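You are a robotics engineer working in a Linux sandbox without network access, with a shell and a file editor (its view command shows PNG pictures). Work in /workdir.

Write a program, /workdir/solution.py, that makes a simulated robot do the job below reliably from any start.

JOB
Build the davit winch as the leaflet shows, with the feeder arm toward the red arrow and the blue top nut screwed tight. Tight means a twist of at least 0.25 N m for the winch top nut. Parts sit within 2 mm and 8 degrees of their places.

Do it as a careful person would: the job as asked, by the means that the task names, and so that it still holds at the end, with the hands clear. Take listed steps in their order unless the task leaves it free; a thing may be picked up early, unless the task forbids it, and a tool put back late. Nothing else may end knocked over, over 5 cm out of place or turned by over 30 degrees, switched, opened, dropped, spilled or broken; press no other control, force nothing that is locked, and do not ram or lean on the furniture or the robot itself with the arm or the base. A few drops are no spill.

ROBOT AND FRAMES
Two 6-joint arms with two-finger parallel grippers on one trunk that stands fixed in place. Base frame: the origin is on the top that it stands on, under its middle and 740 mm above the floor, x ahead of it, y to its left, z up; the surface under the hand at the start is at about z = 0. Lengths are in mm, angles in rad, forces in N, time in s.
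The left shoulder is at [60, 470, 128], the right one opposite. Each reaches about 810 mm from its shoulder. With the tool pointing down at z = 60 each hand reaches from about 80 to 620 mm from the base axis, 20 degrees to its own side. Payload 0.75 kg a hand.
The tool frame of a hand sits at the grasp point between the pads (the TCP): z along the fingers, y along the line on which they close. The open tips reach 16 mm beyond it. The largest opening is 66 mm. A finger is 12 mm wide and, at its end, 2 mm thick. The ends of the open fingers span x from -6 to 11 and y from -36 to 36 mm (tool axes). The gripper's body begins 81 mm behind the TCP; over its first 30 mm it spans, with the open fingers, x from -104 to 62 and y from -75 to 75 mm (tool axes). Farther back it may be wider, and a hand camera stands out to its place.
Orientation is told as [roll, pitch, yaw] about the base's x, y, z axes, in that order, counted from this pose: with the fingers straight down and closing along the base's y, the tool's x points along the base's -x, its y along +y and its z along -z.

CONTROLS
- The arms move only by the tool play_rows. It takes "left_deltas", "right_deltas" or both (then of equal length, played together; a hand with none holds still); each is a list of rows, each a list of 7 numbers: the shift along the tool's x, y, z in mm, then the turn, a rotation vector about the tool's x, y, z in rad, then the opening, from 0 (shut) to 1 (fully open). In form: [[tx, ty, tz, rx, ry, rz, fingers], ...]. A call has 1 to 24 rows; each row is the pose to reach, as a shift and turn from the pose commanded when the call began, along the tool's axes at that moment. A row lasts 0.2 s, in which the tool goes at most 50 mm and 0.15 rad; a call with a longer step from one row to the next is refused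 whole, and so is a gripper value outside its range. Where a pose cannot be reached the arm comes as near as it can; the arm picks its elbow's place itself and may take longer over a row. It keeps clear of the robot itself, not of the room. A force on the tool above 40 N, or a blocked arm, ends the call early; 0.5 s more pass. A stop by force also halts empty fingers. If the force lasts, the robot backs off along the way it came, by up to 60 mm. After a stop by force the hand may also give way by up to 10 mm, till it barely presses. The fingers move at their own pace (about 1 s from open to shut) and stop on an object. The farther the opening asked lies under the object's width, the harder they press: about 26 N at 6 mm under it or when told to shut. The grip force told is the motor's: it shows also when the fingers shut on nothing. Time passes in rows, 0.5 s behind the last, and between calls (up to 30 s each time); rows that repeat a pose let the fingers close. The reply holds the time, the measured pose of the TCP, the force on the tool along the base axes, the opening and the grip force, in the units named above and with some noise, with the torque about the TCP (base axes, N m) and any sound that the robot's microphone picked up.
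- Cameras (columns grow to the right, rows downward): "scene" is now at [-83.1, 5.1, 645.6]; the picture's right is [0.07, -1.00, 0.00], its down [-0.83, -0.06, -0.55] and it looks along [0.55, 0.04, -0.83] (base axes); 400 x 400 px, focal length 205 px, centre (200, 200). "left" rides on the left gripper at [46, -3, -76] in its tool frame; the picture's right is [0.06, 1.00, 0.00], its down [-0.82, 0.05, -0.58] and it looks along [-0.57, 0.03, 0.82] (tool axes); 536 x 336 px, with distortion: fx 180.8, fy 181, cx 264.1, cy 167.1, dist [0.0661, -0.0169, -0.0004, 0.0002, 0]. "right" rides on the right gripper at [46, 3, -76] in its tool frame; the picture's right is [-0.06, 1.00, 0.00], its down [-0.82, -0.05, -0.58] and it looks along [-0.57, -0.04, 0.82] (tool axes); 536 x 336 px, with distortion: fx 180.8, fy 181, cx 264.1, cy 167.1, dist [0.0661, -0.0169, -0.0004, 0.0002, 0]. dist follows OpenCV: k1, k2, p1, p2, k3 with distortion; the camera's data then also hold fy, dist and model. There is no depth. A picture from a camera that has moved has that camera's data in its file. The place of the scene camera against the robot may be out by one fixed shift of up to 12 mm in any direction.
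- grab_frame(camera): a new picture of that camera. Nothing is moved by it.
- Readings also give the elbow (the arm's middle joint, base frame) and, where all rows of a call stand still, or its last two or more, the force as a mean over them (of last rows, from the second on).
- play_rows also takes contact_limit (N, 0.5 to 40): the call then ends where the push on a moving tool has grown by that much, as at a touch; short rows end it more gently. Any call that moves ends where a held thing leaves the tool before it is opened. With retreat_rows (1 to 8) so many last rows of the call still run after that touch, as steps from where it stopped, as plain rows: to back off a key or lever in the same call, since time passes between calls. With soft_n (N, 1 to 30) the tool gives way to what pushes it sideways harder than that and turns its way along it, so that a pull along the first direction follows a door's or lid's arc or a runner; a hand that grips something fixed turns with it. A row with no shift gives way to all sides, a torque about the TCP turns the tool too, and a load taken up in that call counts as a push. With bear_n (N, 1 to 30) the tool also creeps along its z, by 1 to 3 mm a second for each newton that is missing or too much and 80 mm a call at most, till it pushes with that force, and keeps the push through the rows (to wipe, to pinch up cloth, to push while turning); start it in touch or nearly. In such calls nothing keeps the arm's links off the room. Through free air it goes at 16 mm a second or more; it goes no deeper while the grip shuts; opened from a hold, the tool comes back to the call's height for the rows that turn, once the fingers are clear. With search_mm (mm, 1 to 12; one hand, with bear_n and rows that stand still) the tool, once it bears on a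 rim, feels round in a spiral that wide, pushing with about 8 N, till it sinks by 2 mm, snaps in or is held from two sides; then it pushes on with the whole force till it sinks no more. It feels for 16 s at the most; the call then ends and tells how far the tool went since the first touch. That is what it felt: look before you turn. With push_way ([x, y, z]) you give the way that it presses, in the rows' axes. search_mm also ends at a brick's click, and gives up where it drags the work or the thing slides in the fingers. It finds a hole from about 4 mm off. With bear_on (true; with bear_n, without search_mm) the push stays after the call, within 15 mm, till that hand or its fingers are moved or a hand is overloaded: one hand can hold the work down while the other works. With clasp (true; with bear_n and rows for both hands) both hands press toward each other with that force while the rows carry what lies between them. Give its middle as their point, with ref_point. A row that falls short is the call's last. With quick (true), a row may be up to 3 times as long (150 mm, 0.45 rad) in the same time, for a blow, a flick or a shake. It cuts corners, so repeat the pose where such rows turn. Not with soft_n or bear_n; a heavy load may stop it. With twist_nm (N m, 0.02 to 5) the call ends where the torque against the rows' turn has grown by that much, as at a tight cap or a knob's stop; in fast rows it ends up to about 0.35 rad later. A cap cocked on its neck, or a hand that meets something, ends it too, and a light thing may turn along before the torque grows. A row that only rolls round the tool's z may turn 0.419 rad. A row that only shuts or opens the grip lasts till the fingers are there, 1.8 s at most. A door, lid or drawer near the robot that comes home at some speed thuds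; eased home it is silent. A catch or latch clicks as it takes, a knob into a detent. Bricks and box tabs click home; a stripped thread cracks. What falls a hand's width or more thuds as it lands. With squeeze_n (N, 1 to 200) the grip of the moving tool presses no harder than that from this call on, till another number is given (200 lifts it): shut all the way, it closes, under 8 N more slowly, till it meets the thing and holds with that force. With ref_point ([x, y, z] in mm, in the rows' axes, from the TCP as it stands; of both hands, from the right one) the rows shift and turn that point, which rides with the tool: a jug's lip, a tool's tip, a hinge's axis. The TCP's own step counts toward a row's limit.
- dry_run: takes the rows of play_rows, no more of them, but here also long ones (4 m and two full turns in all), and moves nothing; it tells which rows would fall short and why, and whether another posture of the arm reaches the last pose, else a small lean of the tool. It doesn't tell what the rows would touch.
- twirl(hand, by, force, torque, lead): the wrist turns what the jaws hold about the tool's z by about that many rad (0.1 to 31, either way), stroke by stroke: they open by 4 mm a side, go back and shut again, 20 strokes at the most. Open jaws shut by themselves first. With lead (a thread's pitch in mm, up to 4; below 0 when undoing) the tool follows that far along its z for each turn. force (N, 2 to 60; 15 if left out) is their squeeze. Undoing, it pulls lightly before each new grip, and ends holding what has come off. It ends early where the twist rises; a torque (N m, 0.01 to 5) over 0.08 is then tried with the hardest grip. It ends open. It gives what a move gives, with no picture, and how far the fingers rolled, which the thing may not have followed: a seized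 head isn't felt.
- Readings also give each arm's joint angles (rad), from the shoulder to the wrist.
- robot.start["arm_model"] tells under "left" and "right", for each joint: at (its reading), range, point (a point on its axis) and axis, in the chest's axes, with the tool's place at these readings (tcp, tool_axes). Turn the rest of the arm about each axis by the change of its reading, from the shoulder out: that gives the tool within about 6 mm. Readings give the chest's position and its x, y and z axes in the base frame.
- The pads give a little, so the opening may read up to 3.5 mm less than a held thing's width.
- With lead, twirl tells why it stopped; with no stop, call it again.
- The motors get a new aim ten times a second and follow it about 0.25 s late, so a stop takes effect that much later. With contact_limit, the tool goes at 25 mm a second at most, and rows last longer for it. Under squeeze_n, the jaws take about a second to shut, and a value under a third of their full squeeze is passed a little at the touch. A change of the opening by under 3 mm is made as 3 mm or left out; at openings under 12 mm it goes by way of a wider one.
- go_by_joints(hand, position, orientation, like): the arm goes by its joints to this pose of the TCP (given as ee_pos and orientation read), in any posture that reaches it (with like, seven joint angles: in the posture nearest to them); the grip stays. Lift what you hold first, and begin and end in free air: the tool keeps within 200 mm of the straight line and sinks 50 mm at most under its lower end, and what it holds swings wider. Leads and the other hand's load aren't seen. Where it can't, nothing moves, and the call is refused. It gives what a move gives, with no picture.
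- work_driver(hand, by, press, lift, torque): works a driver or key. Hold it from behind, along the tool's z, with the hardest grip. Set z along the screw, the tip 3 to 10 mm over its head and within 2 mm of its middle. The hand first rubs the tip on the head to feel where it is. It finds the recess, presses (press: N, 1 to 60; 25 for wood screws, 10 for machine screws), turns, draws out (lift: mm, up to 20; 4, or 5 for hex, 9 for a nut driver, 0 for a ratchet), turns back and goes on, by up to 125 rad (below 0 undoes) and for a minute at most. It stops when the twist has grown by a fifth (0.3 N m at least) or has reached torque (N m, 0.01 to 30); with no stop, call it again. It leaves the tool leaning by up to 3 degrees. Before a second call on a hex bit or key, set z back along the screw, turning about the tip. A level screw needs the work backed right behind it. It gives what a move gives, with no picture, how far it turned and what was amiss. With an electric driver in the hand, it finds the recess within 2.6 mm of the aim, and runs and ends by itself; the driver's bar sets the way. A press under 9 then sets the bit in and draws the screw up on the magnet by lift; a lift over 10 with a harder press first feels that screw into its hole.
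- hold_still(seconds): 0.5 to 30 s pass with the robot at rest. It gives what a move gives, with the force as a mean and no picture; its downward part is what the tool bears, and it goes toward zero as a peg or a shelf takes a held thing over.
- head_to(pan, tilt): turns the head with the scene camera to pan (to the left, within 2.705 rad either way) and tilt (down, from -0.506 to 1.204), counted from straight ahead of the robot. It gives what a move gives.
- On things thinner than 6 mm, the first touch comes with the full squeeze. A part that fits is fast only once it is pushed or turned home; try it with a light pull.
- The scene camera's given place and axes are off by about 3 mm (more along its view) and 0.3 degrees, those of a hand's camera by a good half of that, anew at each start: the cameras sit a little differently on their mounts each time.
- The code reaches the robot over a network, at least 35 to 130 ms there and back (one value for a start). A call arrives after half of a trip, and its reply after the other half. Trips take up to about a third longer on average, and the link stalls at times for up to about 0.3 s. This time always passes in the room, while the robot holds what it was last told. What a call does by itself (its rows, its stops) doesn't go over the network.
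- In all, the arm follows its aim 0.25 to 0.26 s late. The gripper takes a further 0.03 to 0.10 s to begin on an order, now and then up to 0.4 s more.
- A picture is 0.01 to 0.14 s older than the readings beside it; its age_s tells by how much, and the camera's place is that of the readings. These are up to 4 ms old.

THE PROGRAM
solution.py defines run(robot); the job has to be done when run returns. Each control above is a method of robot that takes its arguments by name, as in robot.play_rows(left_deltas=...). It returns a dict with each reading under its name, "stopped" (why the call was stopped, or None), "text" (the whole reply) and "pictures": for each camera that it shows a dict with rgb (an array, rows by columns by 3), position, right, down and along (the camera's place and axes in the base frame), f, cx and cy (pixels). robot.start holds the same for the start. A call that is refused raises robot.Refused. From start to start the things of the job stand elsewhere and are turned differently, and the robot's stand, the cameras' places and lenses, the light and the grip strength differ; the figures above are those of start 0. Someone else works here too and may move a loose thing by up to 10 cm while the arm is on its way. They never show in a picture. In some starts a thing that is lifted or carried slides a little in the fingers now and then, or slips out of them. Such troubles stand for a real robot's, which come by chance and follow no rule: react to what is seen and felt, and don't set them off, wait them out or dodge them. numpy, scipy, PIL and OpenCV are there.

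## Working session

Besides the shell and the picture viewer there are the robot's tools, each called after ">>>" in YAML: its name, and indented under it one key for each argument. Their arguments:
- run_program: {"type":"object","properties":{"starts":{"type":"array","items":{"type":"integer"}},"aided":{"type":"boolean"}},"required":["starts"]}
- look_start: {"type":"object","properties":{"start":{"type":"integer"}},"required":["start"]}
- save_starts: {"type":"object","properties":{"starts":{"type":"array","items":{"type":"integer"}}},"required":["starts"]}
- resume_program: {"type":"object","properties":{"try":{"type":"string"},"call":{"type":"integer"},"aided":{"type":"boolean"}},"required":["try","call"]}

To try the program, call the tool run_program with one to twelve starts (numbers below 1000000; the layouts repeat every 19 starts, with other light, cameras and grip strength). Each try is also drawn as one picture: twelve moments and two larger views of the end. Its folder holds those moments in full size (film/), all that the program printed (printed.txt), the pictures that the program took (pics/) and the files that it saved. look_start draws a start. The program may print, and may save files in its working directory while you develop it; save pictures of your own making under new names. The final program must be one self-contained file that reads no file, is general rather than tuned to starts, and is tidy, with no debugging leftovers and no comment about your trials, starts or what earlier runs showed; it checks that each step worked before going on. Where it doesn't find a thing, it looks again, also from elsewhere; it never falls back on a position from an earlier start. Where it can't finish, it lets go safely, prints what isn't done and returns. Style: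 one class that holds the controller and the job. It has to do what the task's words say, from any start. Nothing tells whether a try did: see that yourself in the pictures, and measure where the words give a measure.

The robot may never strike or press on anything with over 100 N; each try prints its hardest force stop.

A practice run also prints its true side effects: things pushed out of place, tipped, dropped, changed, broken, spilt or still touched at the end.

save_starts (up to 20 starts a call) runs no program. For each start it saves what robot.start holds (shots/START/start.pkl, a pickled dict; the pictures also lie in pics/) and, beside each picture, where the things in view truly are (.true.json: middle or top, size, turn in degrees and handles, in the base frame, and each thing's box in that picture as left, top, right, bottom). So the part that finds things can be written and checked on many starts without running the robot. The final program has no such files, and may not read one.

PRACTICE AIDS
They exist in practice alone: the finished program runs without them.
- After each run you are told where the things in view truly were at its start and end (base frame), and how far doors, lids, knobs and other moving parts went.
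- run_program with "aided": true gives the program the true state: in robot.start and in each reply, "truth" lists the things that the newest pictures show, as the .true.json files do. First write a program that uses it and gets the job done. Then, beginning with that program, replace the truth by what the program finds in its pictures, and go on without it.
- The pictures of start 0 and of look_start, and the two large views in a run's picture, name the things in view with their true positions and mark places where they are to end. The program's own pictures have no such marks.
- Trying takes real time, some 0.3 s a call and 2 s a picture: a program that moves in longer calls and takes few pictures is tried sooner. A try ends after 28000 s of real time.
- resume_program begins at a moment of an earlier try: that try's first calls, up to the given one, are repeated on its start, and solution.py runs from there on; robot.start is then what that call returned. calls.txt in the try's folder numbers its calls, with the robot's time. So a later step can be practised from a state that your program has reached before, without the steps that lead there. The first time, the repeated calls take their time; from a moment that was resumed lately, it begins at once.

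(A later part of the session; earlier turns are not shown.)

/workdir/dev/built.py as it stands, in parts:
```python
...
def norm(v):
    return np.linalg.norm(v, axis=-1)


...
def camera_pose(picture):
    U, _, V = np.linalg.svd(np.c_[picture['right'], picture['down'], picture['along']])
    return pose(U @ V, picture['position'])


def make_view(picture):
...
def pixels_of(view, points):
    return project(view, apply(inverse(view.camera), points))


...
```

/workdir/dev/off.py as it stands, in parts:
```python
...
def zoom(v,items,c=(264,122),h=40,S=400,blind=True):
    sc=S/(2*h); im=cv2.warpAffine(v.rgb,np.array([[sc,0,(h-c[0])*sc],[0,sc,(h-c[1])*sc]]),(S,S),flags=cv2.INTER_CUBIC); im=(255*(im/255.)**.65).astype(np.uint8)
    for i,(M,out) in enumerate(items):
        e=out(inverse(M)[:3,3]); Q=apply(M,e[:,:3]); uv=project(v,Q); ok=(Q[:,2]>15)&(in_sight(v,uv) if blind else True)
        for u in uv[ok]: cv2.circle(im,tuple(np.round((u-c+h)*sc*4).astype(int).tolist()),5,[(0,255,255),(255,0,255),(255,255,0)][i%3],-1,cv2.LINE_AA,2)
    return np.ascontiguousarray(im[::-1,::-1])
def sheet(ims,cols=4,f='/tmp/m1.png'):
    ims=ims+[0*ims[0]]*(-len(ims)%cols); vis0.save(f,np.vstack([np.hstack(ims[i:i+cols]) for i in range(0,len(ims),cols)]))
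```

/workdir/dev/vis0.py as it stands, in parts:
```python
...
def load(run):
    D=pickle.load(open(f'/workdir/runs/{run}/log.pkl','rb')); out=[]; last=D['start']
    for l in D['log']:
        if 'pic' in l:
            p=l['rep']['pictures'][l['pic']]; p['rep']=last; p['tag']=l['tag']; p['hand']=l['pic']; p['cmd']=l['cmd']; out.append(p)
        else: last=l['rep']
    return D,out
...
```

>>> run_program:
  starts: [385,128,129,130,133,134,135,136,137,139,141,142]

```text
start 385: the program ran to its end; ended at 900 s after 744 calls; force stops 0; side effects: none; picture: runs/042_start385/film.png
truly, at the start (base frame, mm): gear axle middle [339.0, -120.0, 25.0], turned 45.0 degrees; large winch gear middle [297.0, -163.0, 14.0], turned 45.0 degrees; small winch gear middle [251.0, -209.0, 14.0], turned 45.0 degrees; gear axle middle [297.0, -78.0, 25.0], turned 45.0 degrees; large winch gear middle [255.0, -120.0, 14.0], turned 45.0 degrees; thrust ring middle [233.0, -28.0, 13.0], turned 45.0 degrees; roller bearing middle [177.0, -85.0, 17.0], turned 45.0 degrees; bearing spacer middle [124.0, -138.0, 14.0], turned 45.0 degrees; roller bearing middle [124.0, -32.0, 17.0], turned 45.0 degrees; winch drum middle [453.0, 240.0, 49.0], turned 45.0 degrees; black tailing jaw middle [544.0, 106.0, 16.0], turned 45.0 degrees; grey tailing jaw middle [619.0, 180.0, 16.0], turned 45.0 degrees; line feeder arm middle [590.0, 300.0, 30.0], turned 45.0 degrees; winch spindle middle [182.0, 30.0, 58.0], turned 45.0 degrees; winch top nut middle [679.0, 240.0, 16.0], turned 45.0 degrees; winch leaflet middle [172.0, 266.0, 133.0], turned 42.0 degrees
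truly, at the end (base frame, mm): winch drum middle [357.0, 74.0, 78.0], turned 20.0 degrees; black tailing jaw middle [358.0, 74.0, 125.0], turned 20.0 degrees; grey tailing jaw middle [358.0, 74.0, 138.0], turned 10.0 degrees; line feeder arm middle [367.0, 84.0, 137.0], turned 45.0 degrees; winch spindle middle [357.0, 74.0, 125.0], turned 71.0 degrees; winch top nut middle [357.0, 74.0, 160.0], turned -32.0 degrees; winch leaflet middle [172.0, 266.0, 133.0], turned 42.0 degrees
The winch is built and its top nut is tight.

start 128: the program ran to its end; ended at 963 s after 787 calls; force stops 0; side effects: none; picture: runs/042_start128/film.png
truly, at the start (base frame, mm): gear axle middle [339.0, -120.0, 25.0], turned 45.0 degrees; large winch gear middle [297.0, -163.0, 14.0], turned 45.0 degrees; small winch gear middle [251.0, -209.0, 14.0], turned 45.0 degrees; winch pawl middle [209.0, -251.0, 19.0], turned 45.0 degrees; gear axle middle [297.0, -78.0, 25.0], turned 45.0 degrees; large winch gear middle [255.0, -120.0, 14.0], turned 45.0 degrees; small winch gear middle [209.0, -166.0, 14.0], turned 45.0 degrees; thrust ring middle [233.0, -28.0, 13.0], turned 45.0 degrees; roller bearing middle [177.0, -85.0, 17.0], turned 45.0 degrees; bearing spacer middle [124.0, -138.0, 14.0], turned 45.0 degrees; roller bearing middle [124.0, -32.0, 17.0], turned 45.0 degrees; winch drum middle [453.0, 240.0, 49.0], turned 45.0 degrees; black tailing jaw middle [544.0, 106.0, 16.0], turned 45.0 degrees; grey tailing jaw middle [619.0, 180.0, 16.0], turned 45.0 degrees; line feeder arm middle [590.0, 300.0, 30.0], turned 45.0 degrees; winch spindle middle [182.0, 30.0, 58.0], turned 45.0 degrees
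truly, at the end (base frame, mm): winch drum middle [357.0, 75.0, 78.0], turned 23.0 degrees; black tailing jaw middle [357.0, 74.0, 125.0], turned 29.0 degrees; grey tailing jaw middle [357.0, 74.0, 138.0], turned 9.0 degrees; line feeder arm middle [367.0, 83.0, 137.0], turned 43.0 degrees; winch spindle middle [357.0, 74.0, 125.0], turned 62.0 degrees; winch top nut middle [357.0, 74.0, 160.0], turned 84.0 degrees; winch leaflet middle [211.0, 290.0, 133.0], turned 40.0 degrees
The winch is built and its top nut is tight.

start 129: the program ran to its end; ended at 915 s after 736 calls; force stops 0; side effects: none; picture: runs/042_start129/film.png
truly, at the start (base frame, mm): gear axle middle [339.0, -120.0, 25.0], turned 45.0 degrees; large winch gear middle [297.0, -163.0, 14.0], turned 45.0 degrees; small winch gear middle [251.0, -209.0, 14.0], turned 45.0 degrees; gear axle middle [297.0, -78.0, 25.0], turned 45.0 degrees; large winch gear middle [255.0, -120.0, 14.0], turned 45.0 degrees; thrust ring middle [233.0, -28.0, 13.0], turned 45.0 degrees; roller bearing middle [177.0, -85.0, 17.0], turned 45.0 degrees; bearing spacer middle [124.0, -138.0, 14.0], turned 45.0 degrees; roller bearing middle [124.0, -32.0, 17.0], turned 45.0 degrees; winch drum middle [453.0, 240.0, 49.0], turned 45.0 degrees; black tailing jaw middle [544.0, 106.0, 16.0], turned 45.0 degrees; grey tailing jaw middle [619.0, 180.0, 16.0], turned 45.0 degrees; line feeder arm middle [590.0, 300.0, 30.0], turned 45.0 degrees; winch spindle middle [182.0, 30.0, 58.0], turned 45.0 degrees; winch top nut middle [679.0, 240.0, 16.0], turned 45.0 degrees; winch leaflet middle [176.0, 262.0, 133.0], turned 43.0 degrees
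truly, at the end (base frame, mm): winch drum middle [358.0, 75.0, 78.0], turned 22.0 degrees; black tailing jaw middle [358.0, 74.0, 125.0], turned 30.0 degrees; grey tailing jaw middle [357.0, 75.0, 138.0], turned 10.0 degrees; line feeder arm middle [367.0, 84.0, 137.0], turned 43.0 degrees; winch spindle middle [357.0, 75.0, 125.0], turned 61.0 degrees; winch top nut middle [357.0, 74.0, 160.0], turned -44.0 degrees; winch leaflet middle [176.0, 262.0, 133.0], turned 43.0 degrees
The winch is built and its top nut is tight.

start 130: the program ran to its end; ended at 958 s after 800 calls; force stops 0; side effects: none; picture: runs/042_start130/film.png
truly, at the start (base frame, mm): gear axle middle [339.0, -120.0, 25.0], turned 45.0 degrees; large winch gear middle [297.0, -163.0, 14.0], turned 45.0 degrees; small winch gear middle [251.0, -209.0, 14.0], turned 45.0 degrees; gear axle middle [297.0, -78.0, 25.0], turned 45.0 degrees; large winch gear middle [255.0, -120.0, 14.0], turned 45.0 degrees; small winch gear middle [209.0, -166.0, 14.0], turned 45.0 degrees; thrust ring middle [233.0, -28.0, 13.0], turned 45.0 degrees; roller bearing middle [177.0, -85.0, 17.0], turned 45.0 degrees; bearing spacer middle [124.0, -138.0, 14.0], turned 45.0 degrees; roller bearing middle [124.0, -32.0, 17.0], turned 45.0 degrees; winch drum middle [453.0, 240.0, 49.0], turned 45.0 degrees; black tailing jaw middle [544.0, 106.0, 16.0], turned 45.0 degrees; grey tailing jaw middle [619.0, 180.0, 16.0], turned 45.0 degrees; line feeder arm middle [590.0, 300.0, 30.0], turned 45.0 degrees; winch spindle middle [182.0, 30.0, 58.0], turned 45.0 degrees; winch top nut middle [679.0, 240.0, 16.0], turned 45.0 degrees
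truly, at the end (base frame, mm): winch drum middle [357.0, 75.0, 78.0], turned 20.0 degrees; black tailing jaw middle [358.0, 74.0, 125.0], turned 30.0 degrees; grey tailing jaw middle [357.0, 74.0, 138.0], turned 9.0 degrees; line feeder arm middle [367.0, 84.0, 137.0], turned 44.0 degrees; winch spindle middle [357.0, 74.0, 125.0], turned 61.0 degrees; winch top nut middle [357.0, 74.0, 160.0], turned 15.0 degrees; winch leaflet middle [158.0, 258.0, 133.0], turned 40.0 degrees
The winch is built and its top nut is tight.

start 133: the program ran to its end; ended at 930 s after 754 calls; force stops 0; side effects: none; picture: runs/042_start133/film.png
truly, at the start (base frame, mm): gear axle middle [339.0, -120.0, 25.0], turned 45.0 degrees; large winch gear middle [297.0, -163.0, 14.0], turned 45.0 degrees; small winch gear middle [251.0, -209.0, 14.0], turned 45.0 degrees; gear axle middle [297.0, -78.0, 25.0], turned 45.0 degrees; large winch gear middle [255.0, -120.0, 14.0], turned 45.0 degrees; thrust ring middle [233.0, -28.0, 13.0], turned 45.0 degrees; roller bearing middle [177.0, -85.0, 17.0], turned 45.0 degrees; bearing spacer middle [124.0, -138.0, 14.0], turned 45.0 degrees; roller bearing middle [124.0, -32.0, 17.0], turned 45.0 degrees; winch drum middle [453.0, 240.0, 49.0], turned 45.0 degrees; black tailing jaw middle [544.0, 106.0, 16.0], turned 45.0 degrees; grey tailing jaw middle [619.0, 180.0, 16.0], turned 45.0 degrees; line feeder arm middle [590.0, 300.0, 30.0], turned 45.0 degrees; winch spindle middle [182.0, 30.0, 58.0], turned 45.0 degrees; winch top nut middle [679.0, 240.0, 16.0], turned 45.0 degrees; winch leaflet middle [197.0, 266.0, 133.0], turned 43.0 degrees
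truly, at the end (base frame, mm): winch drum middle [358.0, 73.0, 78.0], turned 20.0 degrees; black tailing jaw middle [358.0, 74.0, 125.0], turned 28.0 degrees; grey tailing jaw middle [358.0, 74.0, 138.0], turned 18.0 degrees; line feeder arm middle [368.0, 83.0, 137.0], turned 43.0 degrees; winch spindle middle [357.0, 74.0, 125.0], turned 61.0 degrees; winch top nut middle [357.0, 74.0, 160.0], turned -42.0 degrees; winch leaflet middle [197.0, 266.0, 133.0], turned 43.0 degrees
feeder arm: it slipped out of the fingers
The winch is built and its top nut is tight.

start 134: the program ran to its end; ended at 962 s after 832 calls; force stops 0; side effects: none; picture: runs/042_start134/film.png
truly, at the start (base frame, mm): gear axle middle [339.0, -120.0, 25.0], turned 45.0 degrees; large winch gear middle [297.0, -163.0, 14.0], turned 45.0 degrees; gear axle middle [297.0, -78.0, 25.0], turned 45.0 degrees; large winch gear middle [255.0, -120.0, 14.0], turned 45.0 degrees; thrust ring middle [233.0, -28.0, 13.0], turned 45.0 degrees; roller bearing middle [177.0, -85.0, 17.0], turned 45.0 degrees; bearing spacer middle [124.0, -138.0, 14.0], turned 45.0 degrees; roller bearing middle [124.0, -32.0, 17.0], turned 45.0 degrees; winch drum middle [453.0, 240.0, 49.0], turned 45.0 degrees; black tailing jaw middle [544.0, 106.0, 16.0], turned 45.0 degrees; grey tailing jaw middle [619.0, 180.0, 16.0], turned 45.0 degrees; line feeder arm middle [590.0, 300.0, 30.0], turned 45.0 degrees; winch spindle middle [182.0, 30.0, 58.0], turned 45.0 degrees; winch top nut middle [679.0, 240.0, 16.0], turned 45.0 degrees; winch pedestal middle [357.0, 74.0, 85.0], turned 45.0 degrees; winch kit board middle [375.0, 57.0, 22.0], turned 45.0 degrees
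truly, at the end (base frame, mm): winch drum middle [358.0, 74.0, 78.0], turned 20.0 degrees; black tailing jaw middle [358.0, 75.0, 125.0], turned 19.0 degrees; grey tailing jaw middle [357.0, 74.0, 138.0], turned 9.0 degrees; line feeder arm middle [368.0, 83.0, 137.0], turned 43.0 degrees; winch spindle middle [357.0, 74.0, 125.0], turned 64.0 degrees; winch top nut middle [357.0, 74.0, 160.0], turned -13.0 degrees; winch leaflet middle [154.0, 250.0, 133.0], turned 44.0 degrees
truly, parts that move: blue mailer front wall turns from 90 (shut) to 0 (open) degrees: 0 at the start, 0 to 0 on the way, 0 at the end
spindle: it slipped out of the fingers
The winch is built and its top nut is tight.

start 135: the program ran to its end; ended at 862 s after 740 calls; force stops 0; side effects: none; picture: runs/042_start135/film.png
truly, at the start (base frame, mm): gear axle middle [339.0, -120.0, 25.0], turned 45.0 degrees; large winch gear middle [297.0, -163.0, 14.0], turned 45.0 degrees; small winch gear middle [251.0, -209.0, 14.0], turned 45.0 degrees; gear axle middle [297.0, -78.0, 25.0], turned 45.0 degrees; large winch gear middle [255.0, -120.0, 14.0], turned 45.0 degrees; thrust ring middle [233.0, -28.0, 13.0], turned 45.0 degrees; roller bearing middle [177.0, -85.0, 17.0], turned 45.0 degrees; bearing spacer middle [124.0, -138.0, 14.0], turned 45.0 degrees; roller bearing middle [124.0, -32.0, 17.0], turned 45.0 degrees; winch drum middle [453.0, 240.0, 49.0], turned 45.0 degrees; black tailing jaw middle [544.0, 106.0, 16.0], turned 45.0 degrees; grey tailing jaw middle [619.0, 180.0, 16.0], turned 45.0 degrees; line feeder arm middle [590.0, 300.0, 30.0], turned 45.0 degrees; winch spindle middle [182.0, 30.0, 58.0], turned 45.0 degrees; winch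 top nut middle [679.0, 240.0, 16.0], turned 45.0 degrees; winch pedestal middle [357.0, 74.0, 85.0], turned 45.0 degrees
truly, at the end (base frame, mm): winch drum middle [357.0, 74.0, 78.0], turned 19.0 degrees; black tailing jaw middle [357.0, 74.0, 125.0], turned 18.0 degrees; grey tailing jaw middle [357.0, 74.0, 138.0], turned 28.0 degrees; line feeder arm middle [367.0, 84.0, 137.0], turned 44.0 degrees; winch spindle middle [357.0, 75.0, 125.0], turned 61.0 degrees; winch top nut middle [357.0, 74.0, 160.0], turned -31.0 degrees; winch leaflet middle [151.0, 248.0, 133.0], turned 42.0 degrees
The winch is built and its top nut is tight.

start 136: the program ran to its end; ended at 899 s after 767 calls; force stops 0; side effects: none; picture: runs/042_start136/film.png
truly, at the start (base frame, mm): gear axle middle [339.0, -120.0, 25.0], turned 45.0 degrees; large winch gear middle [297.0, -163.0, 14.0], turned 45.0 degrees; large winch gear middle [255.0, -120.0, 14.0], turned 45.0 degrees; thrust ring middle [233.0, -28.0, 13.0], turned 45.0 degrees; roller bearing middle [177.0, -85.0, 17.0], turned 45.0 degrees; bearing spacer middle [124.0, -138.0, 14.0], turned 45.0 degrees; roller bearing middle [124.0, -32.0, 17.0], turned 45.0 degrees; winch drum middle [453.0, 240.0, 49.0], turned 45.0 degrees; black tailing jaw middle [544.0, 106.0, 16.0], turned 45.0 degrees; grey tailing jaw middle [619.0, 180.0, 16.0], turned 45.0 degrees; line feeder arm middle [590.0, 300.0, 30.0], turned 45.0 degrees; winch spindle middle [182.0, 30.0, 58.0], turned 45.0 degrees; winch top nut middle [679.0, 240.0, 16.0], turned 45.0 degrees; winch pedestal middle [357.0, 74.0, 85.0], turned 45.0 degrees; winch leaflet middle [144.0, 246.0, 133.0], turned 47.0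 degrees; winch kit board middle [375.0, 57.0, 22.0], turned 45.0 degrees
truly, at the end (base frame, mm): winch drum middle [357.0, 74.0, 78.0], turned 20.0 degrees; black tailing jaw middle [357.0, 74.0, 125.0], turned 29.0 degrees; grey tailing jaw middle [357.0, 74.0, 138.0], turned 9.0 degrees; line feeder arm middle [367.0, 84.0, 137.0], turned 43.0 degrees; winch spindle middle [357.0, 75.0, 125.0], turned 61.0 degrees; winch top nut middle [357.0, 74.0, 160.0], turned -99.0 degrees; winch leaflet middle [144.0, 246.0, 133.0], turned 47.0 degrees
large gear: a move was cut short (stopped in row 5 (right hand): the held thing left the tool; the commanded pose is now the measured one)
The winch is built and its top nut is tight.

start 137: the program ran to its end; ended at 913 s after 731 calls; force stops 0; side effects: none; picture: runs/042_start137/film.png
truly, at the start (base frame, mm): gear axle middle [339.0, -120.0, 25.0], turned 45.0 degrees; large winch gear middle [297.0, -163.0, 14.0], turned 45.0 degrees; small winch gear middle [251.0, -209.0, 14.0], turned 45.0 degrees; gear axle middle [297.0, -78.0, 25.0], turned 45.0 degrees; large winch gear middle [255.0, -120.0, 14.0], turned 45.0 degrees; small winch gear middle [209.0, -166.0, 14.0], turned 45.0 degrees; thrust ring middle [233.0, -28.0, 13.0], turned 45.0 degrees; roller bearing middle [177.0, -85.0, 17.0], turned 45.0 degrees; bearing spacer middle [124.0, -138.0, 14.0], turned 45.0 degrees; roller bearing middle [124.0, -32.0, 17.0], turned 45.0 degrees; winch drum middle [453.0, 240.0, 49.0], turned 45.0 degrees; black tailing jaw middle [544.0, 106.0, 16.0], turned 45.0 degrees; grey tailing jaw middle [619.0, 180.0, 16.0], turned 45.0 degrees; line feeder arm middle [590.0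, 300.0, 30.0], turned 45.0 degrees; winch spindle middle [182.0, 30.0, 58.0], turned 45.0 degrees; winch top nut middle [679.0, 240.0, 16.0], turned 45.0 degrees
truly, at the end (base frame, mm): winch drum middle [358.0, 74.0, 78.0], turned 19.0 degrees; black tailing jaw middle [358.0, 74.0, 125.0], turned 29.0 degrees; grey tailing jaw middle [357.0, 74.0, 138.0], turned 9.0 degrees; line feeder arm middle [368.0, 84.0, 137.0], turned 42.0 degrees; winch spindle middle [357.0, 74.0, 125.0], turned 61.0 degrees; winch top nut middle [357.0, 74.0, 160.0], turned -18.0 degrees; winch leaflet middle [195.0, 279.0, 133.0], turned 39.0 degrees
small gear: it is not where it was
The winch is built and its top nut is tight.

start 139: the program ran to its end; ended at 964 s after 779 calls; force stops 0; side effects: none; picture: runs/042_start139/film.png
truly, at the start (base frame, mm): large winch gear middle [297.0, -163.0, 14.0], turned 45.0 degrees; large winch gear middle [255.0, -120.0, 14.0], turned 45.0 degrees; thrust ring middle [233.0, -28.0, 13.0], turned 45.0 degrees; roller bearing middle [177.0, -85.0, 17.0], turned 45.0 degrees; bearing spacer middle [124.0, -138.0, 14.0], turned 45.0 degrees; roller bearing middle [124.0, -32.0, 17.0], turned 45.0 degrees; winch drum middle [453.0, 240.0, 49.0], turned 45.0 degrees; black tailing jaw middle [544.0, 106.0, 16.0], turned 45.0 degrees; grey tailing jaw middle [619.0, 180.0, 16.0], turned 45.0 degrees; line feeder arm middle [590.0, 300.0, 30.0], turned 45.0 degrees; winch spindle middle [182.0, 30.0, 58.0], turned 45.0 degrees; winch top nut middle [679.0, 240.0, 16.0], turned 45.0 degrees; winch pedestal middle [357.0, 74.0, 85.0], turned 45.0 degrees; winch leaflet middle [153.0, 252.0, 133.0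], turned 47.0 degrees; winch kit board middle [375.0, 57.0, 22.0], turned 45.0 degrees
truly, at the end (base frame, mm): winch drum middle [357.0, 75.0, 78.0], turned 22.0 degrees; black tailing jaw middle [357.0, 75.0, 125.0], turned 28.0 degrees; grey tailing jaw middle [357.0, 75.0, 138.0], turned 8.0 degrees; line feeder arm middle [368.0, 84.0, 137.0], turned 43.0 degrees; winch spindle middle [357.0, 75.0, 125.0], turned 67.0 degrees; winch top nut middle [357.0, 74.0, 160.0], turned -81.0 degrees; winch leaflet middle [153.0, 252.0, 133.0], turned 47.0 degrees
truly, parts that move: blue mailer front wall turns from 90 (shut) to 0 (open) degrees: 0 at the start, 0 to 0 on the way, 0 at the end
spindle: it slipped out of the fingers
The winch is built and its top nut is tight.

start 141: the program ran to its end; ended at 826 s after 737 calls; force stops 0; side effects: none; picture: runs/042_start141/film.png
truly, at the start (base frame, mm): gear axle middle [339.0, -120.0, 25.0], turned 45.0 degrees; large winch gear middle [297.0, -163.0, 14.0], turned 45.0 degrees; gear axle middle [297.0, -78.0, 25.0], turned 45.0 degrees; large winch gear middle [255.0, -120.0, 14.0], turned 45.0 degrees; thrust ring middle [233.0, -28.0, 13.0], turned 45.0 degrees; roller bearing middle [177.0, -85.0, 17.0], turned 45.0 degrees; bearing spacer middle [124.0, -138.0, 14.0], turned 45.0 degrees; roller bearing middle [124.0, -32.0, 17.0], turned 45.0 degrees; winch drum middle [453.0, 240.0, 49.0], turned 45.0 degrees; black tailing jaw middle [544.0, 106.0, 16.0], turned 45.0 degrees; grey tailing jaw middle [619.0, 180.0, 16.0], turned 45.0 degrees; line feeder arm middle [590.0, 300.0, 30.0], turned 45.0 degrees; winch spindle middle [182.0, 30.0, 58.0], turned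 45.0 degrees; winch top nut middle [679.0, 240.0, 16.0], turned 45.0 degrees; winch pedestal middle [357.0, 74.0, 85.0], turned 45.0 degrees; winch leaflet middle [156.0, 245.0, 133.0], turned 44.0 degrees
truly, at the end (base frame, mm): winch drum middle [356.0, 75.0, 78.0], turned 20.0 degrees; black tailing jaw middle [357.0, 74.0, 125.0], turned 20.0 degrees; grey tailing jaw middle [356.0, 75.0, 138.0], turned 10.0 degrees; line feeder arm middle [367.0, 84.0, 137.0], turned 43.0 degrees; winch spindle middle [357.0, 75.0, 125.0], turned 61.0 degrees; winch top nut middle [357.0, 74.0, 160.0], turned -44.0 degrees; winch leaflet middle [156.0, 245.0, 133.0], turned 44.0 degrees
The winch is built and its top nut is tight.

start 142: the program ran to its end; ended at 879 s after 760 calls; force stops 0; side effects: none; picture: runs/042_start142/film.png
truly, at the start (base frame, mm): gear axle middle [339.0, -120.0, 25.0], turned 45.0 degrees; large winch gear middle [297.0, -163.0, 14.0], turned 45.0 degrees; small winch gear middle [251.0, -209.0, 14.0], turned 45.0 degrees; gear axle middle [297.0, -78.0, 25.0], turned 45.0 degrees; large winch gear middle [255.0, -120.0, 14.0], turned 45.0 degrees; small winch gear middle [209.0, -166.0, 14.0], turned 45.0 degrees; thrust ring middle [233.0, -28.0, 13.0], turned 45.0 degrees; roller bearing middle [177.0, -85.0, 17.0], turned 45.0 degrees; bearing spacer middle [124.0, -138.0, 14.0], turned 45.0 degrees; roller bearing middle [124.0, -32.0, 17.0], turned 45.0 degrees; winch drum middle [453.0, 240.0, 49.0], turned 45.0 degrees; black tailing jaw middle [544.0, 106.0, 16.0], turned 45.0 degrees; grey tailing jaw middle [619.0, 180.0, 16.0], turned 45.0 degrees; line feeder arm middle [590.0,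 300.0, 30.0], turned 45.0 degrees; winch spindle middle [182.0, 30.0, 58.0], turned 45.0 degrees; winch top nut middle [679.0, 240.0, 16.0], turned 45.0 degrees
truly, at the end (base frame, mm): winch drum middle [357.0, 75.0, 78.0], turned 20.0 degrees; black tailing jaw middle [357.0, 74.0, 125.0], turned 29.0 degrees; grey tailing jaw middle [358.0, 74.0, 138.0], turned 9.0 degrees; line feeder arm middle [367.0, 84.0, 137.0], turned 44.0 degrees; winch spindle middle [357.0, 75.0, 125.0], turned 62.0 degrees; winch top nut middle [357.0, 74.0, 160.0], turned -17.0 degrees; winch leaflet middle [160.0, 233.0, 133.0], turned 46.0 degrees
small gear: the part is not where it was
The winch is built and its top nut is tight.
```

```bash
cd /workdir/runs; ls | tail -16 | tr '\n' ' '; echo; ls 042_start133 042_start133/film; ls 042_start133/pics | wc -l; ls 042_start133/pics | tail -6; tail -40 042_start133/calls.txt | cut -c1-200; cat ../dev/z20.py; cmp ../solution.py ../dev/final_040.py && echo same
```

```text
038_start122 038_start123 038_start127 039_start123 042_start128 042_start129 042_start130 042_start133 042_start134 042_start135 042_start136 042_start137 042_start139 042_start141 042_start142 042_start385 
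042_start133:
calls.txt
film
film.png
pics
printed.txt
solution.py

042_start133/film:
00_0s.png
01_33s.png
02_63s.png
03_118s.png
04_155s.png
05_220s.png
06_288s.png
07_410s.png
08_511s.png
09_699s.png
10_818s.png
11_930s.png
648
788_left.json
788_left.png
791_left.json
791_left.png
793_left.json
793_left.png
715 871.2 s play_rows
716 873.5 s play_rows
717 875.5 s play_rows
718 877.0 s play_rows
719 877.1 s grab_frame
720 878.6 s play_rows
721 878.7 s grab_frame
722 880.0 s play_rows
723 880.1 s grab_frame
724 882.2 s play_rows
725 885.0 s play_rows
726 887.1 s play_rows
727 888.9 s play_rows
728 891.0 s play_rows
729 892.4 s play_rows
730 892.5 s grab_frame
731 894.6 s play_rows
732 897.5 s play_rows
733 899.5 s play_rows
734 901.8 s play_rows
735 903.8 s play_rows
736 905.3 s play_rows
737 905.4 s grab_frame
738 906.9 s play_rows
739 907.0 s grab_frame
740 908.3 s play_rows
741 908.4 s grab_frame
742 909.7 s play_rows
743 909.8 s grab_frame
744 911.1 s play_rows
745 913.2 s play_rows
746 917.2 s play_rows
747 918.0 s go_by_joints
748 919.3 s play_rows
749 920.5 s play_rows
750 921.8 s play_rows
751 923.2 s play_rows
752 924.1 s go_by_joints
753 925.5 s play_rows
754 929.7 s play_rows
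import sys,glob,cv2,numpy as np,re,os
run=sys.argv[1]; a,b=int(sys.argv[2]),int(sys.argv[3]); st=int(sys.argv[4]) if len(sys.argv)>4 else 1
fs=sorted(glob.glob('/workdir/runs/%s/pics/*.png'%run),key=lambda f:int(os.path.basename(f).split('_')[0]))
fs=[f for f in fs if a<=int(os.path.basename(f).split('_')[0])<=b and 'scene' not in f][::st][:20]
ims=[]
for f in fs:
    im=cv2.imread(f)[::-1,::-1]; im=(255*(im/255.)**.75).astype(np.uint8); im=cv2.resize(im,None,fx=.75,fy=.75,interpolation=cv2.INTER_AREA).copy()
    cv2.putText(im,os.path.basename(f)[:-4],(3,14),0,.5,(0,255,255),2); ims.append(im)
while len(ims)%4: ims.append(0*ims[0])
cv2.imwrite('/tmp/m1.png',np.vstack([np.hstack(ims[i:i+4]) for i in range(0,len(ims),4)]))
print(len(fs))
same
```

View /workdir/runs/042_start134/film.png

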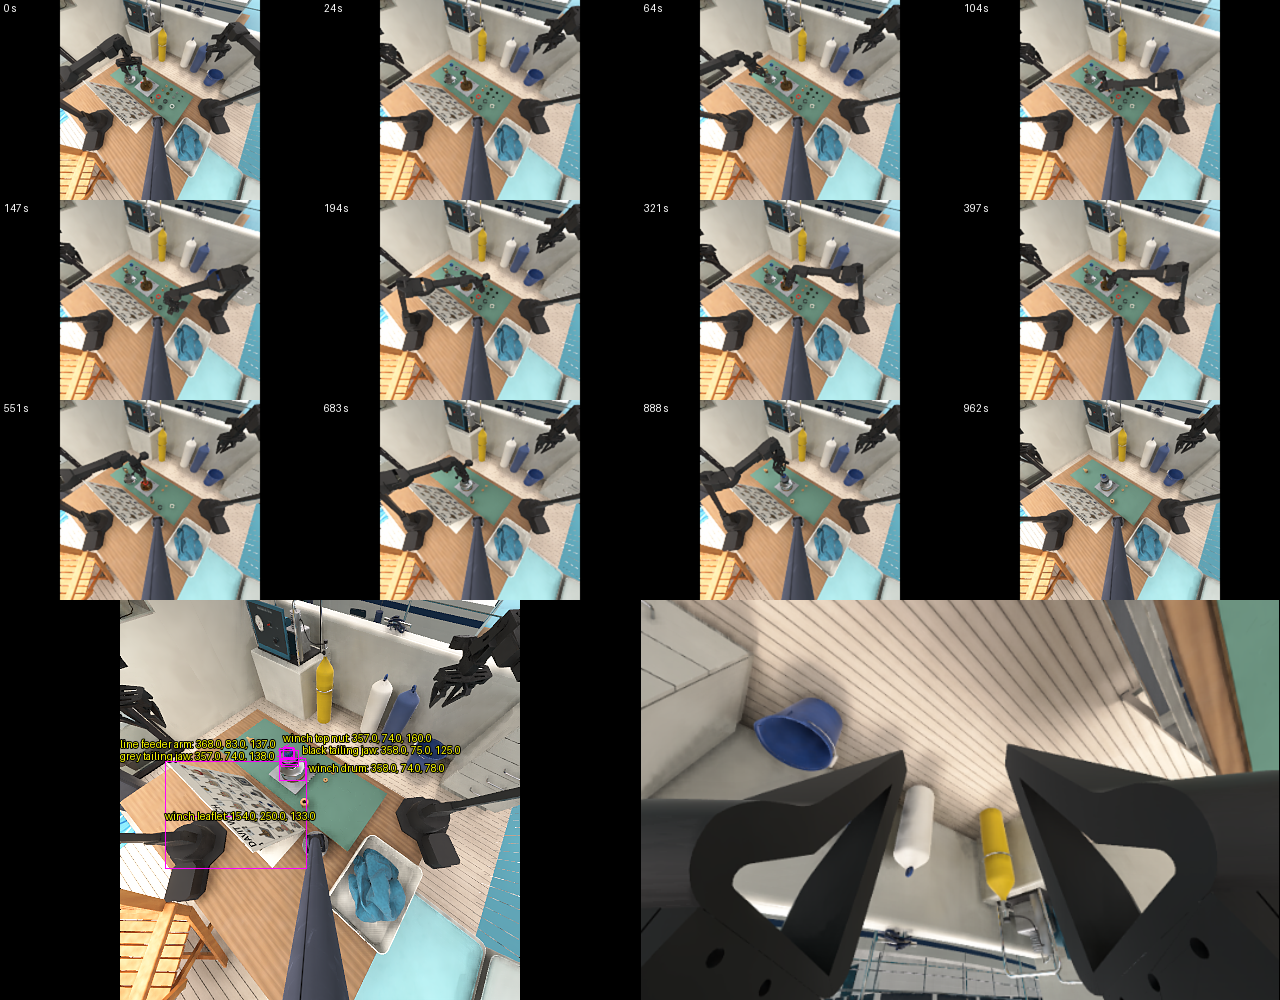

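```bash
cd /workdir/dev; cat > z33.py <<'E'
from off import *
import json,os,re
runs=sorted(r for r in os.listdir('/workdir/runs') if r.startswith(sys.argv[1])); A=[];B=[]
def crop(f,j,p,half,t):
    j=dict(j); j['rgb']=cv2.imread(f)[...,::-1].copy(); v=make_view(j); c=pixels_of(v,np.array([p]))[0]; h=half*180/norm(v.camera[:3,3]-p)
    im=zoom(v,[],c,h,320); cv2.putText(im,t,(4,16),0,.55,(255,255,0),2); return im
for r in runs:
    fs=sorted((f for f in glob.glob(f'/workdir/runs/{r}/pics/*.png') if 'scene' not in f),key=lambda f:int(os.path.basename(f).split('_')[0]))
    J=[json.load(open(f[:-3]+'json')) for f in fs]
    near=[i for i,j in enumerate(J) if i>len(J)*.45 and norm(np.array(j['position'])[:2]-(453,240))<75 and 'left' in fs[i]]
    i=near[0]-1
    A.append(crop(fs[i],J[i],np.array([357,74,70.]),75,r[9:]+' '+os.path.basename(fs[i])[:-4])); B.append(crop(fs[-1],J[-1],np.array([357,74,150.]),75,r[9:]))
sheet(A,4,'/tmp/m1.png'); sheet(B,4,'/tmp/m2.png')
E
python3 z33.py 042
```

```text
(no output)
```

View /tmp/m1.png

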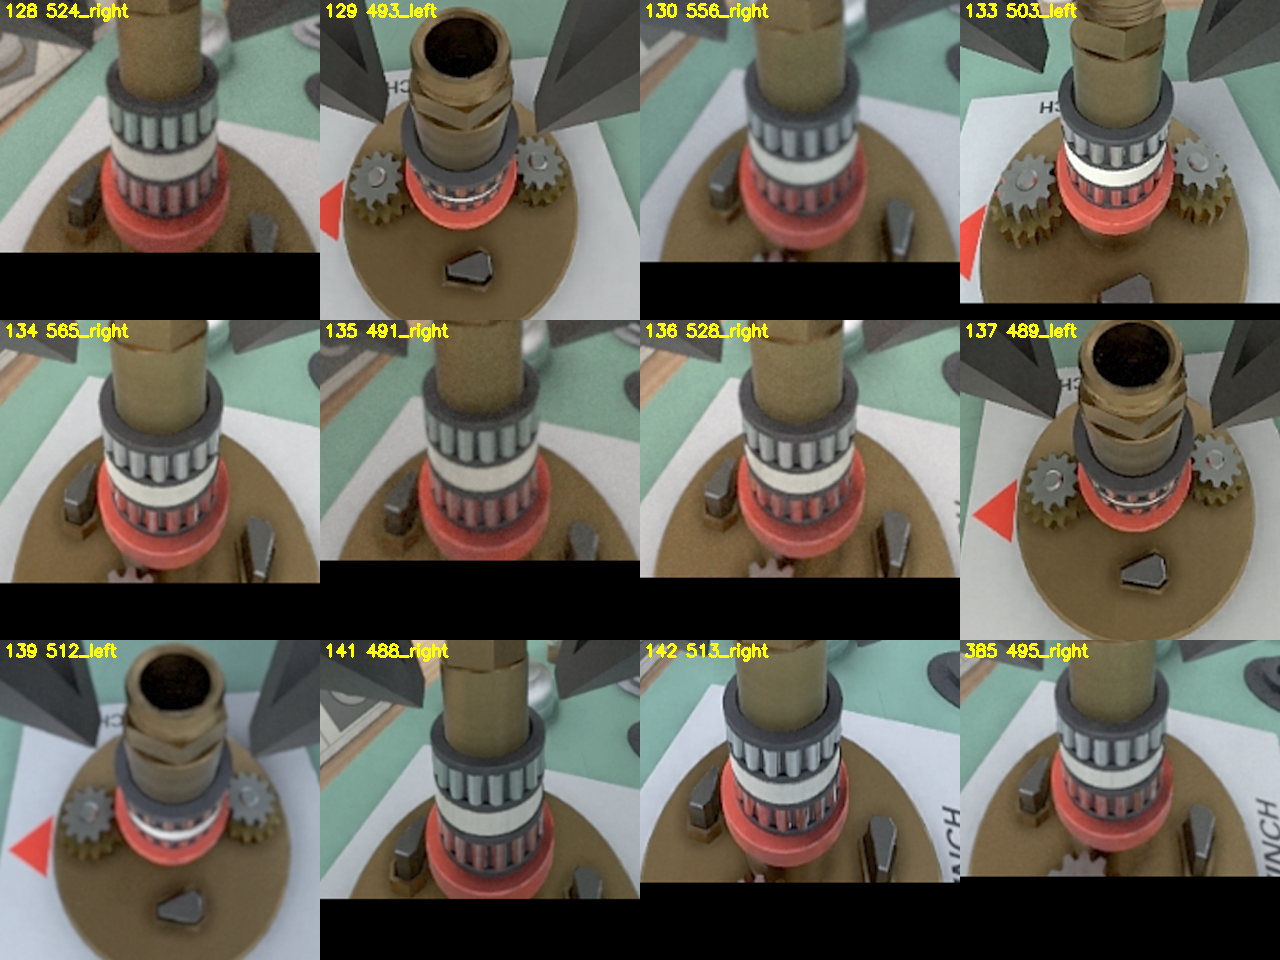

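```bash
cd /workdir/dev; sed -e 's/^    i=near\[0\]-1/    i=max(k for k in range(near[0]) if "left" in fs[k] and norm(np.array(J[k]["position"])[:2]-(357,74))<110)/' z33.py > z34.py; python3 z34.py 042
```

```text
(no output)
```

View /tmp/m1.png

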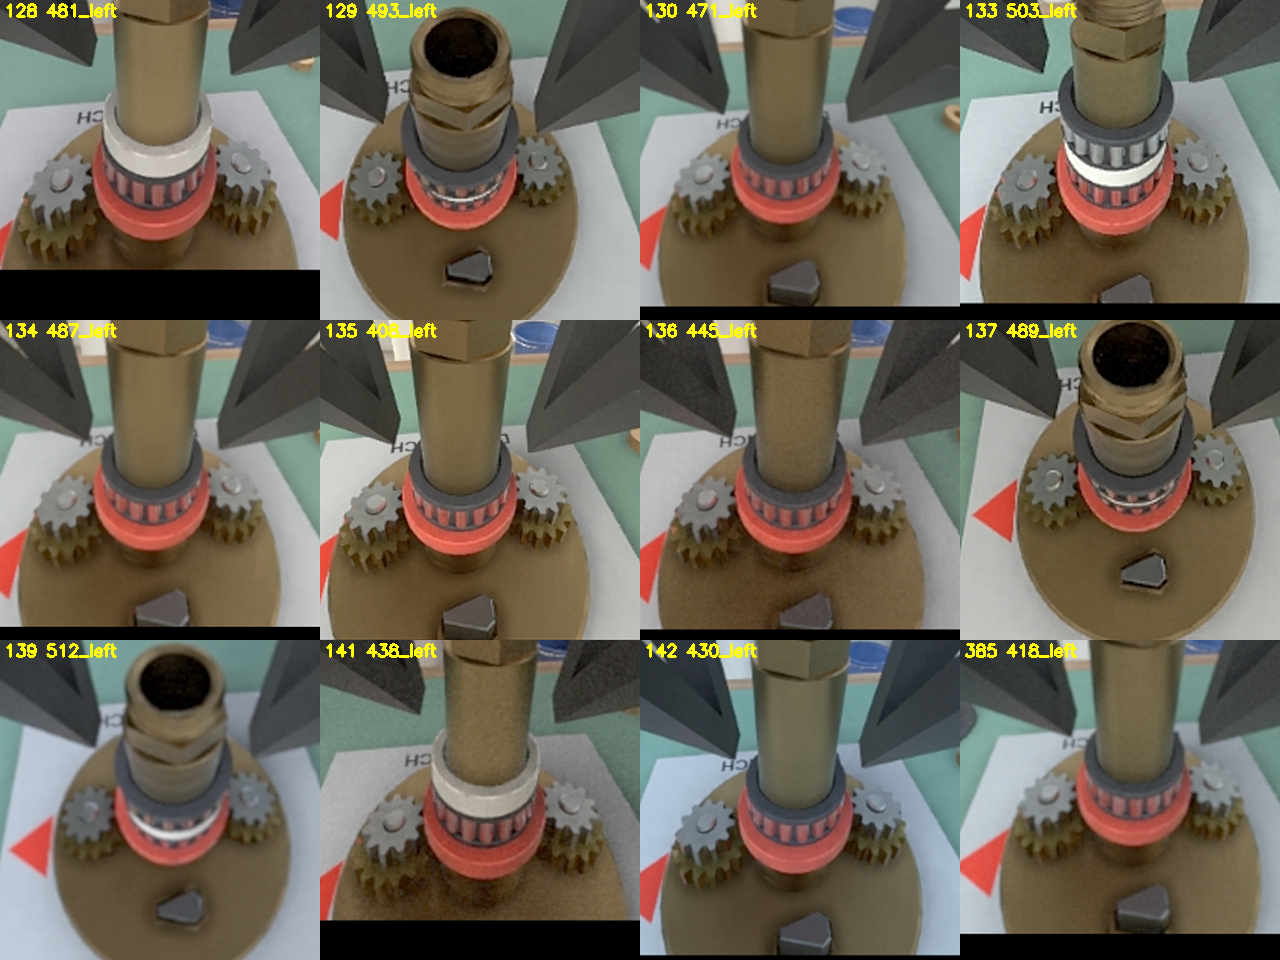

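View /tmp/m2.png

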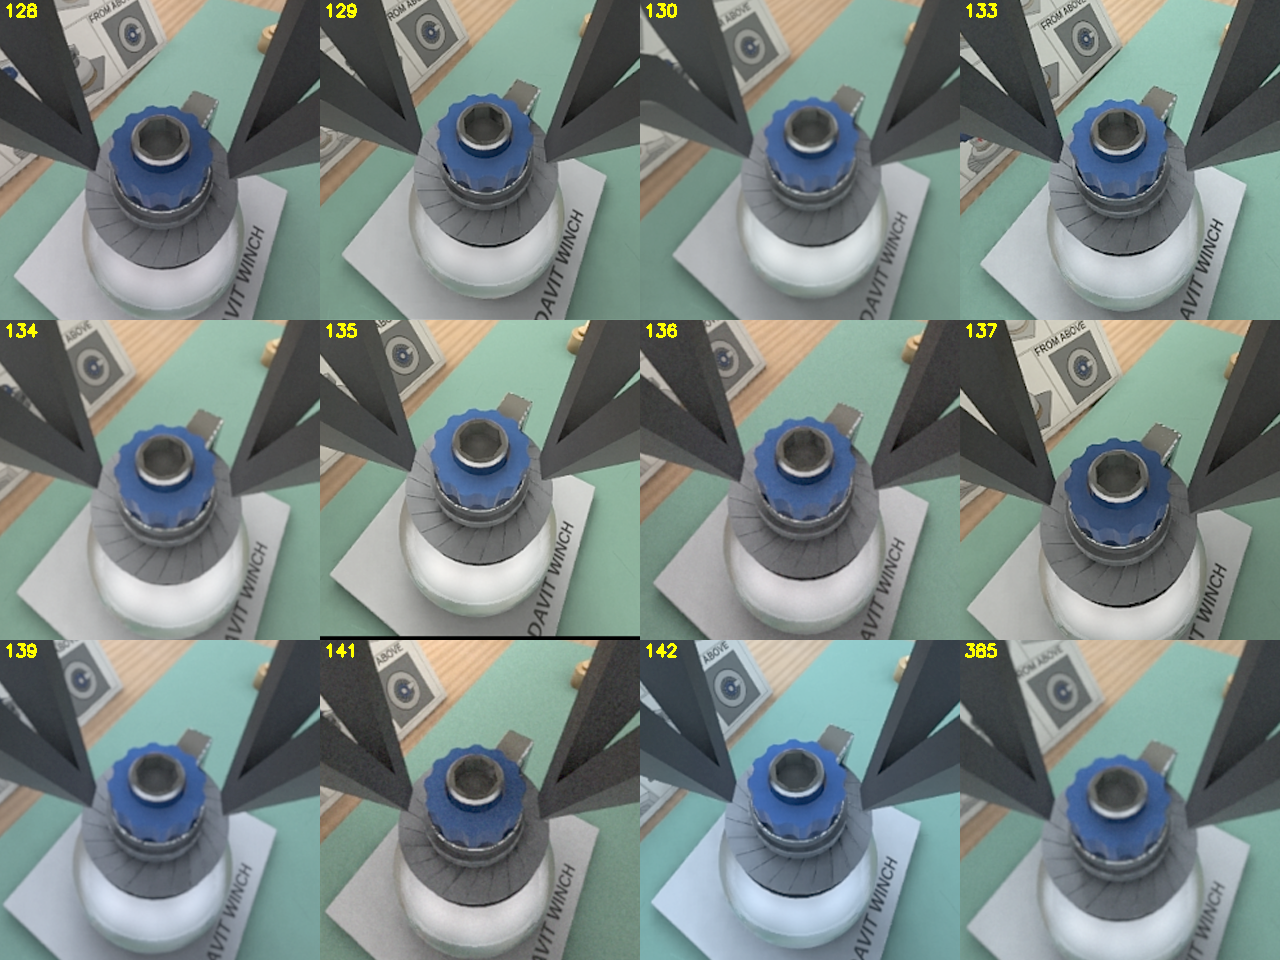

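>>> run_program:
  starts: [10,12,17,18]

```text
start 10: the simulator could not run this start; take another

start 12: the simulator could not run this start; take another

start 17: the simulator could not run this start; take another

start 18: the simulator could not run this start; take another
```

```bash
cd /workdir/dev; cat > z35.py <<'E'
from off import *
import json,os
# list pictures with camera place and where they look
r=sys.argv[1]; a,b=int(sys.argv[2]),int(sys.argv[3])
for f in sorted(glob.glob(f'/workdir/runs/{r}/pics/*.json'),key=lambda f:int(os.path.basename(f).split('_')[0])):
    n=int(os.path.basename(f).split('_')[0])
    if a<=n<=b:
        j=json.load(open(f)); print(n,os.path.basename(f).split('_')[1][0],np.round(j['position']).astype(int).tolist(),end='; ')
E
python3 z35.py 042_start137 240 380; echo; echo;  python3 z35.py 042_start142 240 400
```

```text
243 l [157, -90, 104]; 245 l [162, -90, 71]; 247 l [161, -88, 57]; 249 l [161, -88, 54]; 252 l [161, -88, 69]; 255 l [437, 172, 132]; 257 l [441, 170, 123]; 259 l [442, 168, 117]; 261 l [441, 168, 112]; 263 l [440, 168, 105]; 265 l [438, 169, 97]; 269 l [438, 169, 121]; 274 r [173, -200, 134]; 276 l [320, 470, 365]; 277 r [173, -202, 164]; 279 r [290, -276, 230]; 281 r [237, -206, 134]; 284 r [237, -205, 103]; 286 r [236, -205, 90]; 288 r [236, -205, 86]; 291 r [237, -204, 101]; 293 r [289, -11, 168]; 295 r [292, -9, 159]; 297 r [293, -7, 155]; 299 r [292, -8, 148]; 301 r [291, -9, 138]; 303 r [292, -8, 133]; 308 r [291, -8, 156]; 311 l [159, -12, 132]; 313 l [159, -14, 99]; 315 l [158, -12, 87]; 317 l [158, -12, 85]; 321 l [158, -13, 97]; 323 l [345, 142, 261]; 325 l [345, 142, 248]; 327 l [344, 142, 243]; 329 l [344, 142, 241]; 331 l [344, 142, 232]; 333 l [343, 142, 225]; 335 l [343, 142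, 222]; 337 l [342, 142, 217]; 339 l [344, 142, 210]; 341 l [345, 140, 199]; 344 l [344, 141, 172]; 346 l [343, 142, 151]; 348 l [344, 141, 144]; 352 l [344, 141, 168]; 354 l [154, -20, 137]; 356 l [158, -21, 107]; 358 l [157, -22, 90]; 360 l [158, -22, 84]; 362 l [156, -20, 95]; 364 l [158, -20, 91]; 367 l [155, -20, 84]; 370 l [154, -19, 98]; 372 l [312, 131, 263]; 374 l [310, 130, 248]; 376 l [308, 128, 241]; 378 l [308, 129, 237]; 380 l [308, 128, 232]; 

244 r [363, -205, 122]; 246 r [364, -205, 91]; 248 r [363, -204, 79]; 250 r [363, -204, 75]; 253 r [363, -204, 89]; 256 r [287, -17, 159]; 258 r [286, -18, 143]; 260 r [287, -16, 137]; 262 r [285, -15, 130]; 264 r [286, -16, 119]; 266 r [285, -16, 114]; 270 r [285, -16, 139]; 274 l [176, -78, 97]; 276 l [178, -78, 66]; 278 l [178, -79, 55]; 280 l [179, -79, 51]; 283 l [178, -79, 65]; 286 l [448, 173, 140]; 288 l [448, 173, 124]; 290 l [447, 173, 120]; 292 l [447, 173, 118]; 294 l [446, 173, 107]; 296 l [446, 173, 102]; 300 l [447, 174, 127]; 304 r [251, -281, 131]; 306 r [251, -281, 101]; 308 l [332, 473, 368]; 309 r [251, -282, 131]; 311 r [294, -284, 231]; 313 r [132, -243, 132]; 315 r [133, -241, 101]; 317 r [134, -241, 90]; 319 r [133, -242, 85]; 323 r [133, -241, 99]; 325 r [293, -11, 168]; 327 r [292, -11, 152]; 329 r [293, -12, 148]; 331 r [293, -11, 143]; 333 r [294, -10, 139]; 335 r [293, -11, 131]; 339 r [294, -11, 156]; 343 l [172, 0, 130]; 345 l [172, 0, 99]; 347 l [172, -2, 89]; 349 l [172, -2, 86]; 352 l [172, -3, 99]; 354 l [353, 147, 265]; 356 l [354, 148, 253]; 358 l [352, 148, 246]; 360 l [352, 148, 240]; 363 l [351, 149, 233]; 365 l [352, 149, 232]; 367 l [352, 149, 225]; 369 l [351, 149, 224]; 371 l [351, 149, 221]; 373 l [353, 148, 209]; 375 l [352, 148, 198]; 377 l [352, 148, 174]; 379 l [352,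 148, 152]; 381 l [353, 148, 145]; 385 l [352, 149, 170]; 387 l [169, -10, 138]; 390 l [169, -10, 105]; 392 l [169, -12, 92]; 394 l [169, -11, 85]; 397 l [168, -10, 98]; 399 l [318, 135, 264]; 
```

```bash
cd /workdir/dev; cat > z36.py <<'E'
import sys,glob,cv2,numpy as np,os
ims=[]
for spec in sys.argv[1:]:
    run,ns=spec.split(':')
    for n in ns.split(','):
        f=glob.glob('/workdir/runs/%s/pics/%03d_*.png'%(run,int(n)))[0]
        im=cv2.imread(f)[::-1,::-1]; im=(255*(im/255.)**.75).astype(np.uint8); im=cv2.resize(im,(402,252),interpolation=cv2.INTER_AREA).copy()
        cv2.putText(im,run[9:]+' '+os.path.basename(f)[:-4],(3,14),0,.5,(0,255,255),2); ims.append(im)
while len(ims)%4: ims.append(0*ims[0])
cv2.imwrite('/tmp/m1.png',np.vstack([np.hstack(ims[i:i+4]) for i in range(0,len(ims),4)]))
E
python3 z36.py 042_start137:243,274,279,281 042_start142:304,306,311,313
```

```text
(no output)
```

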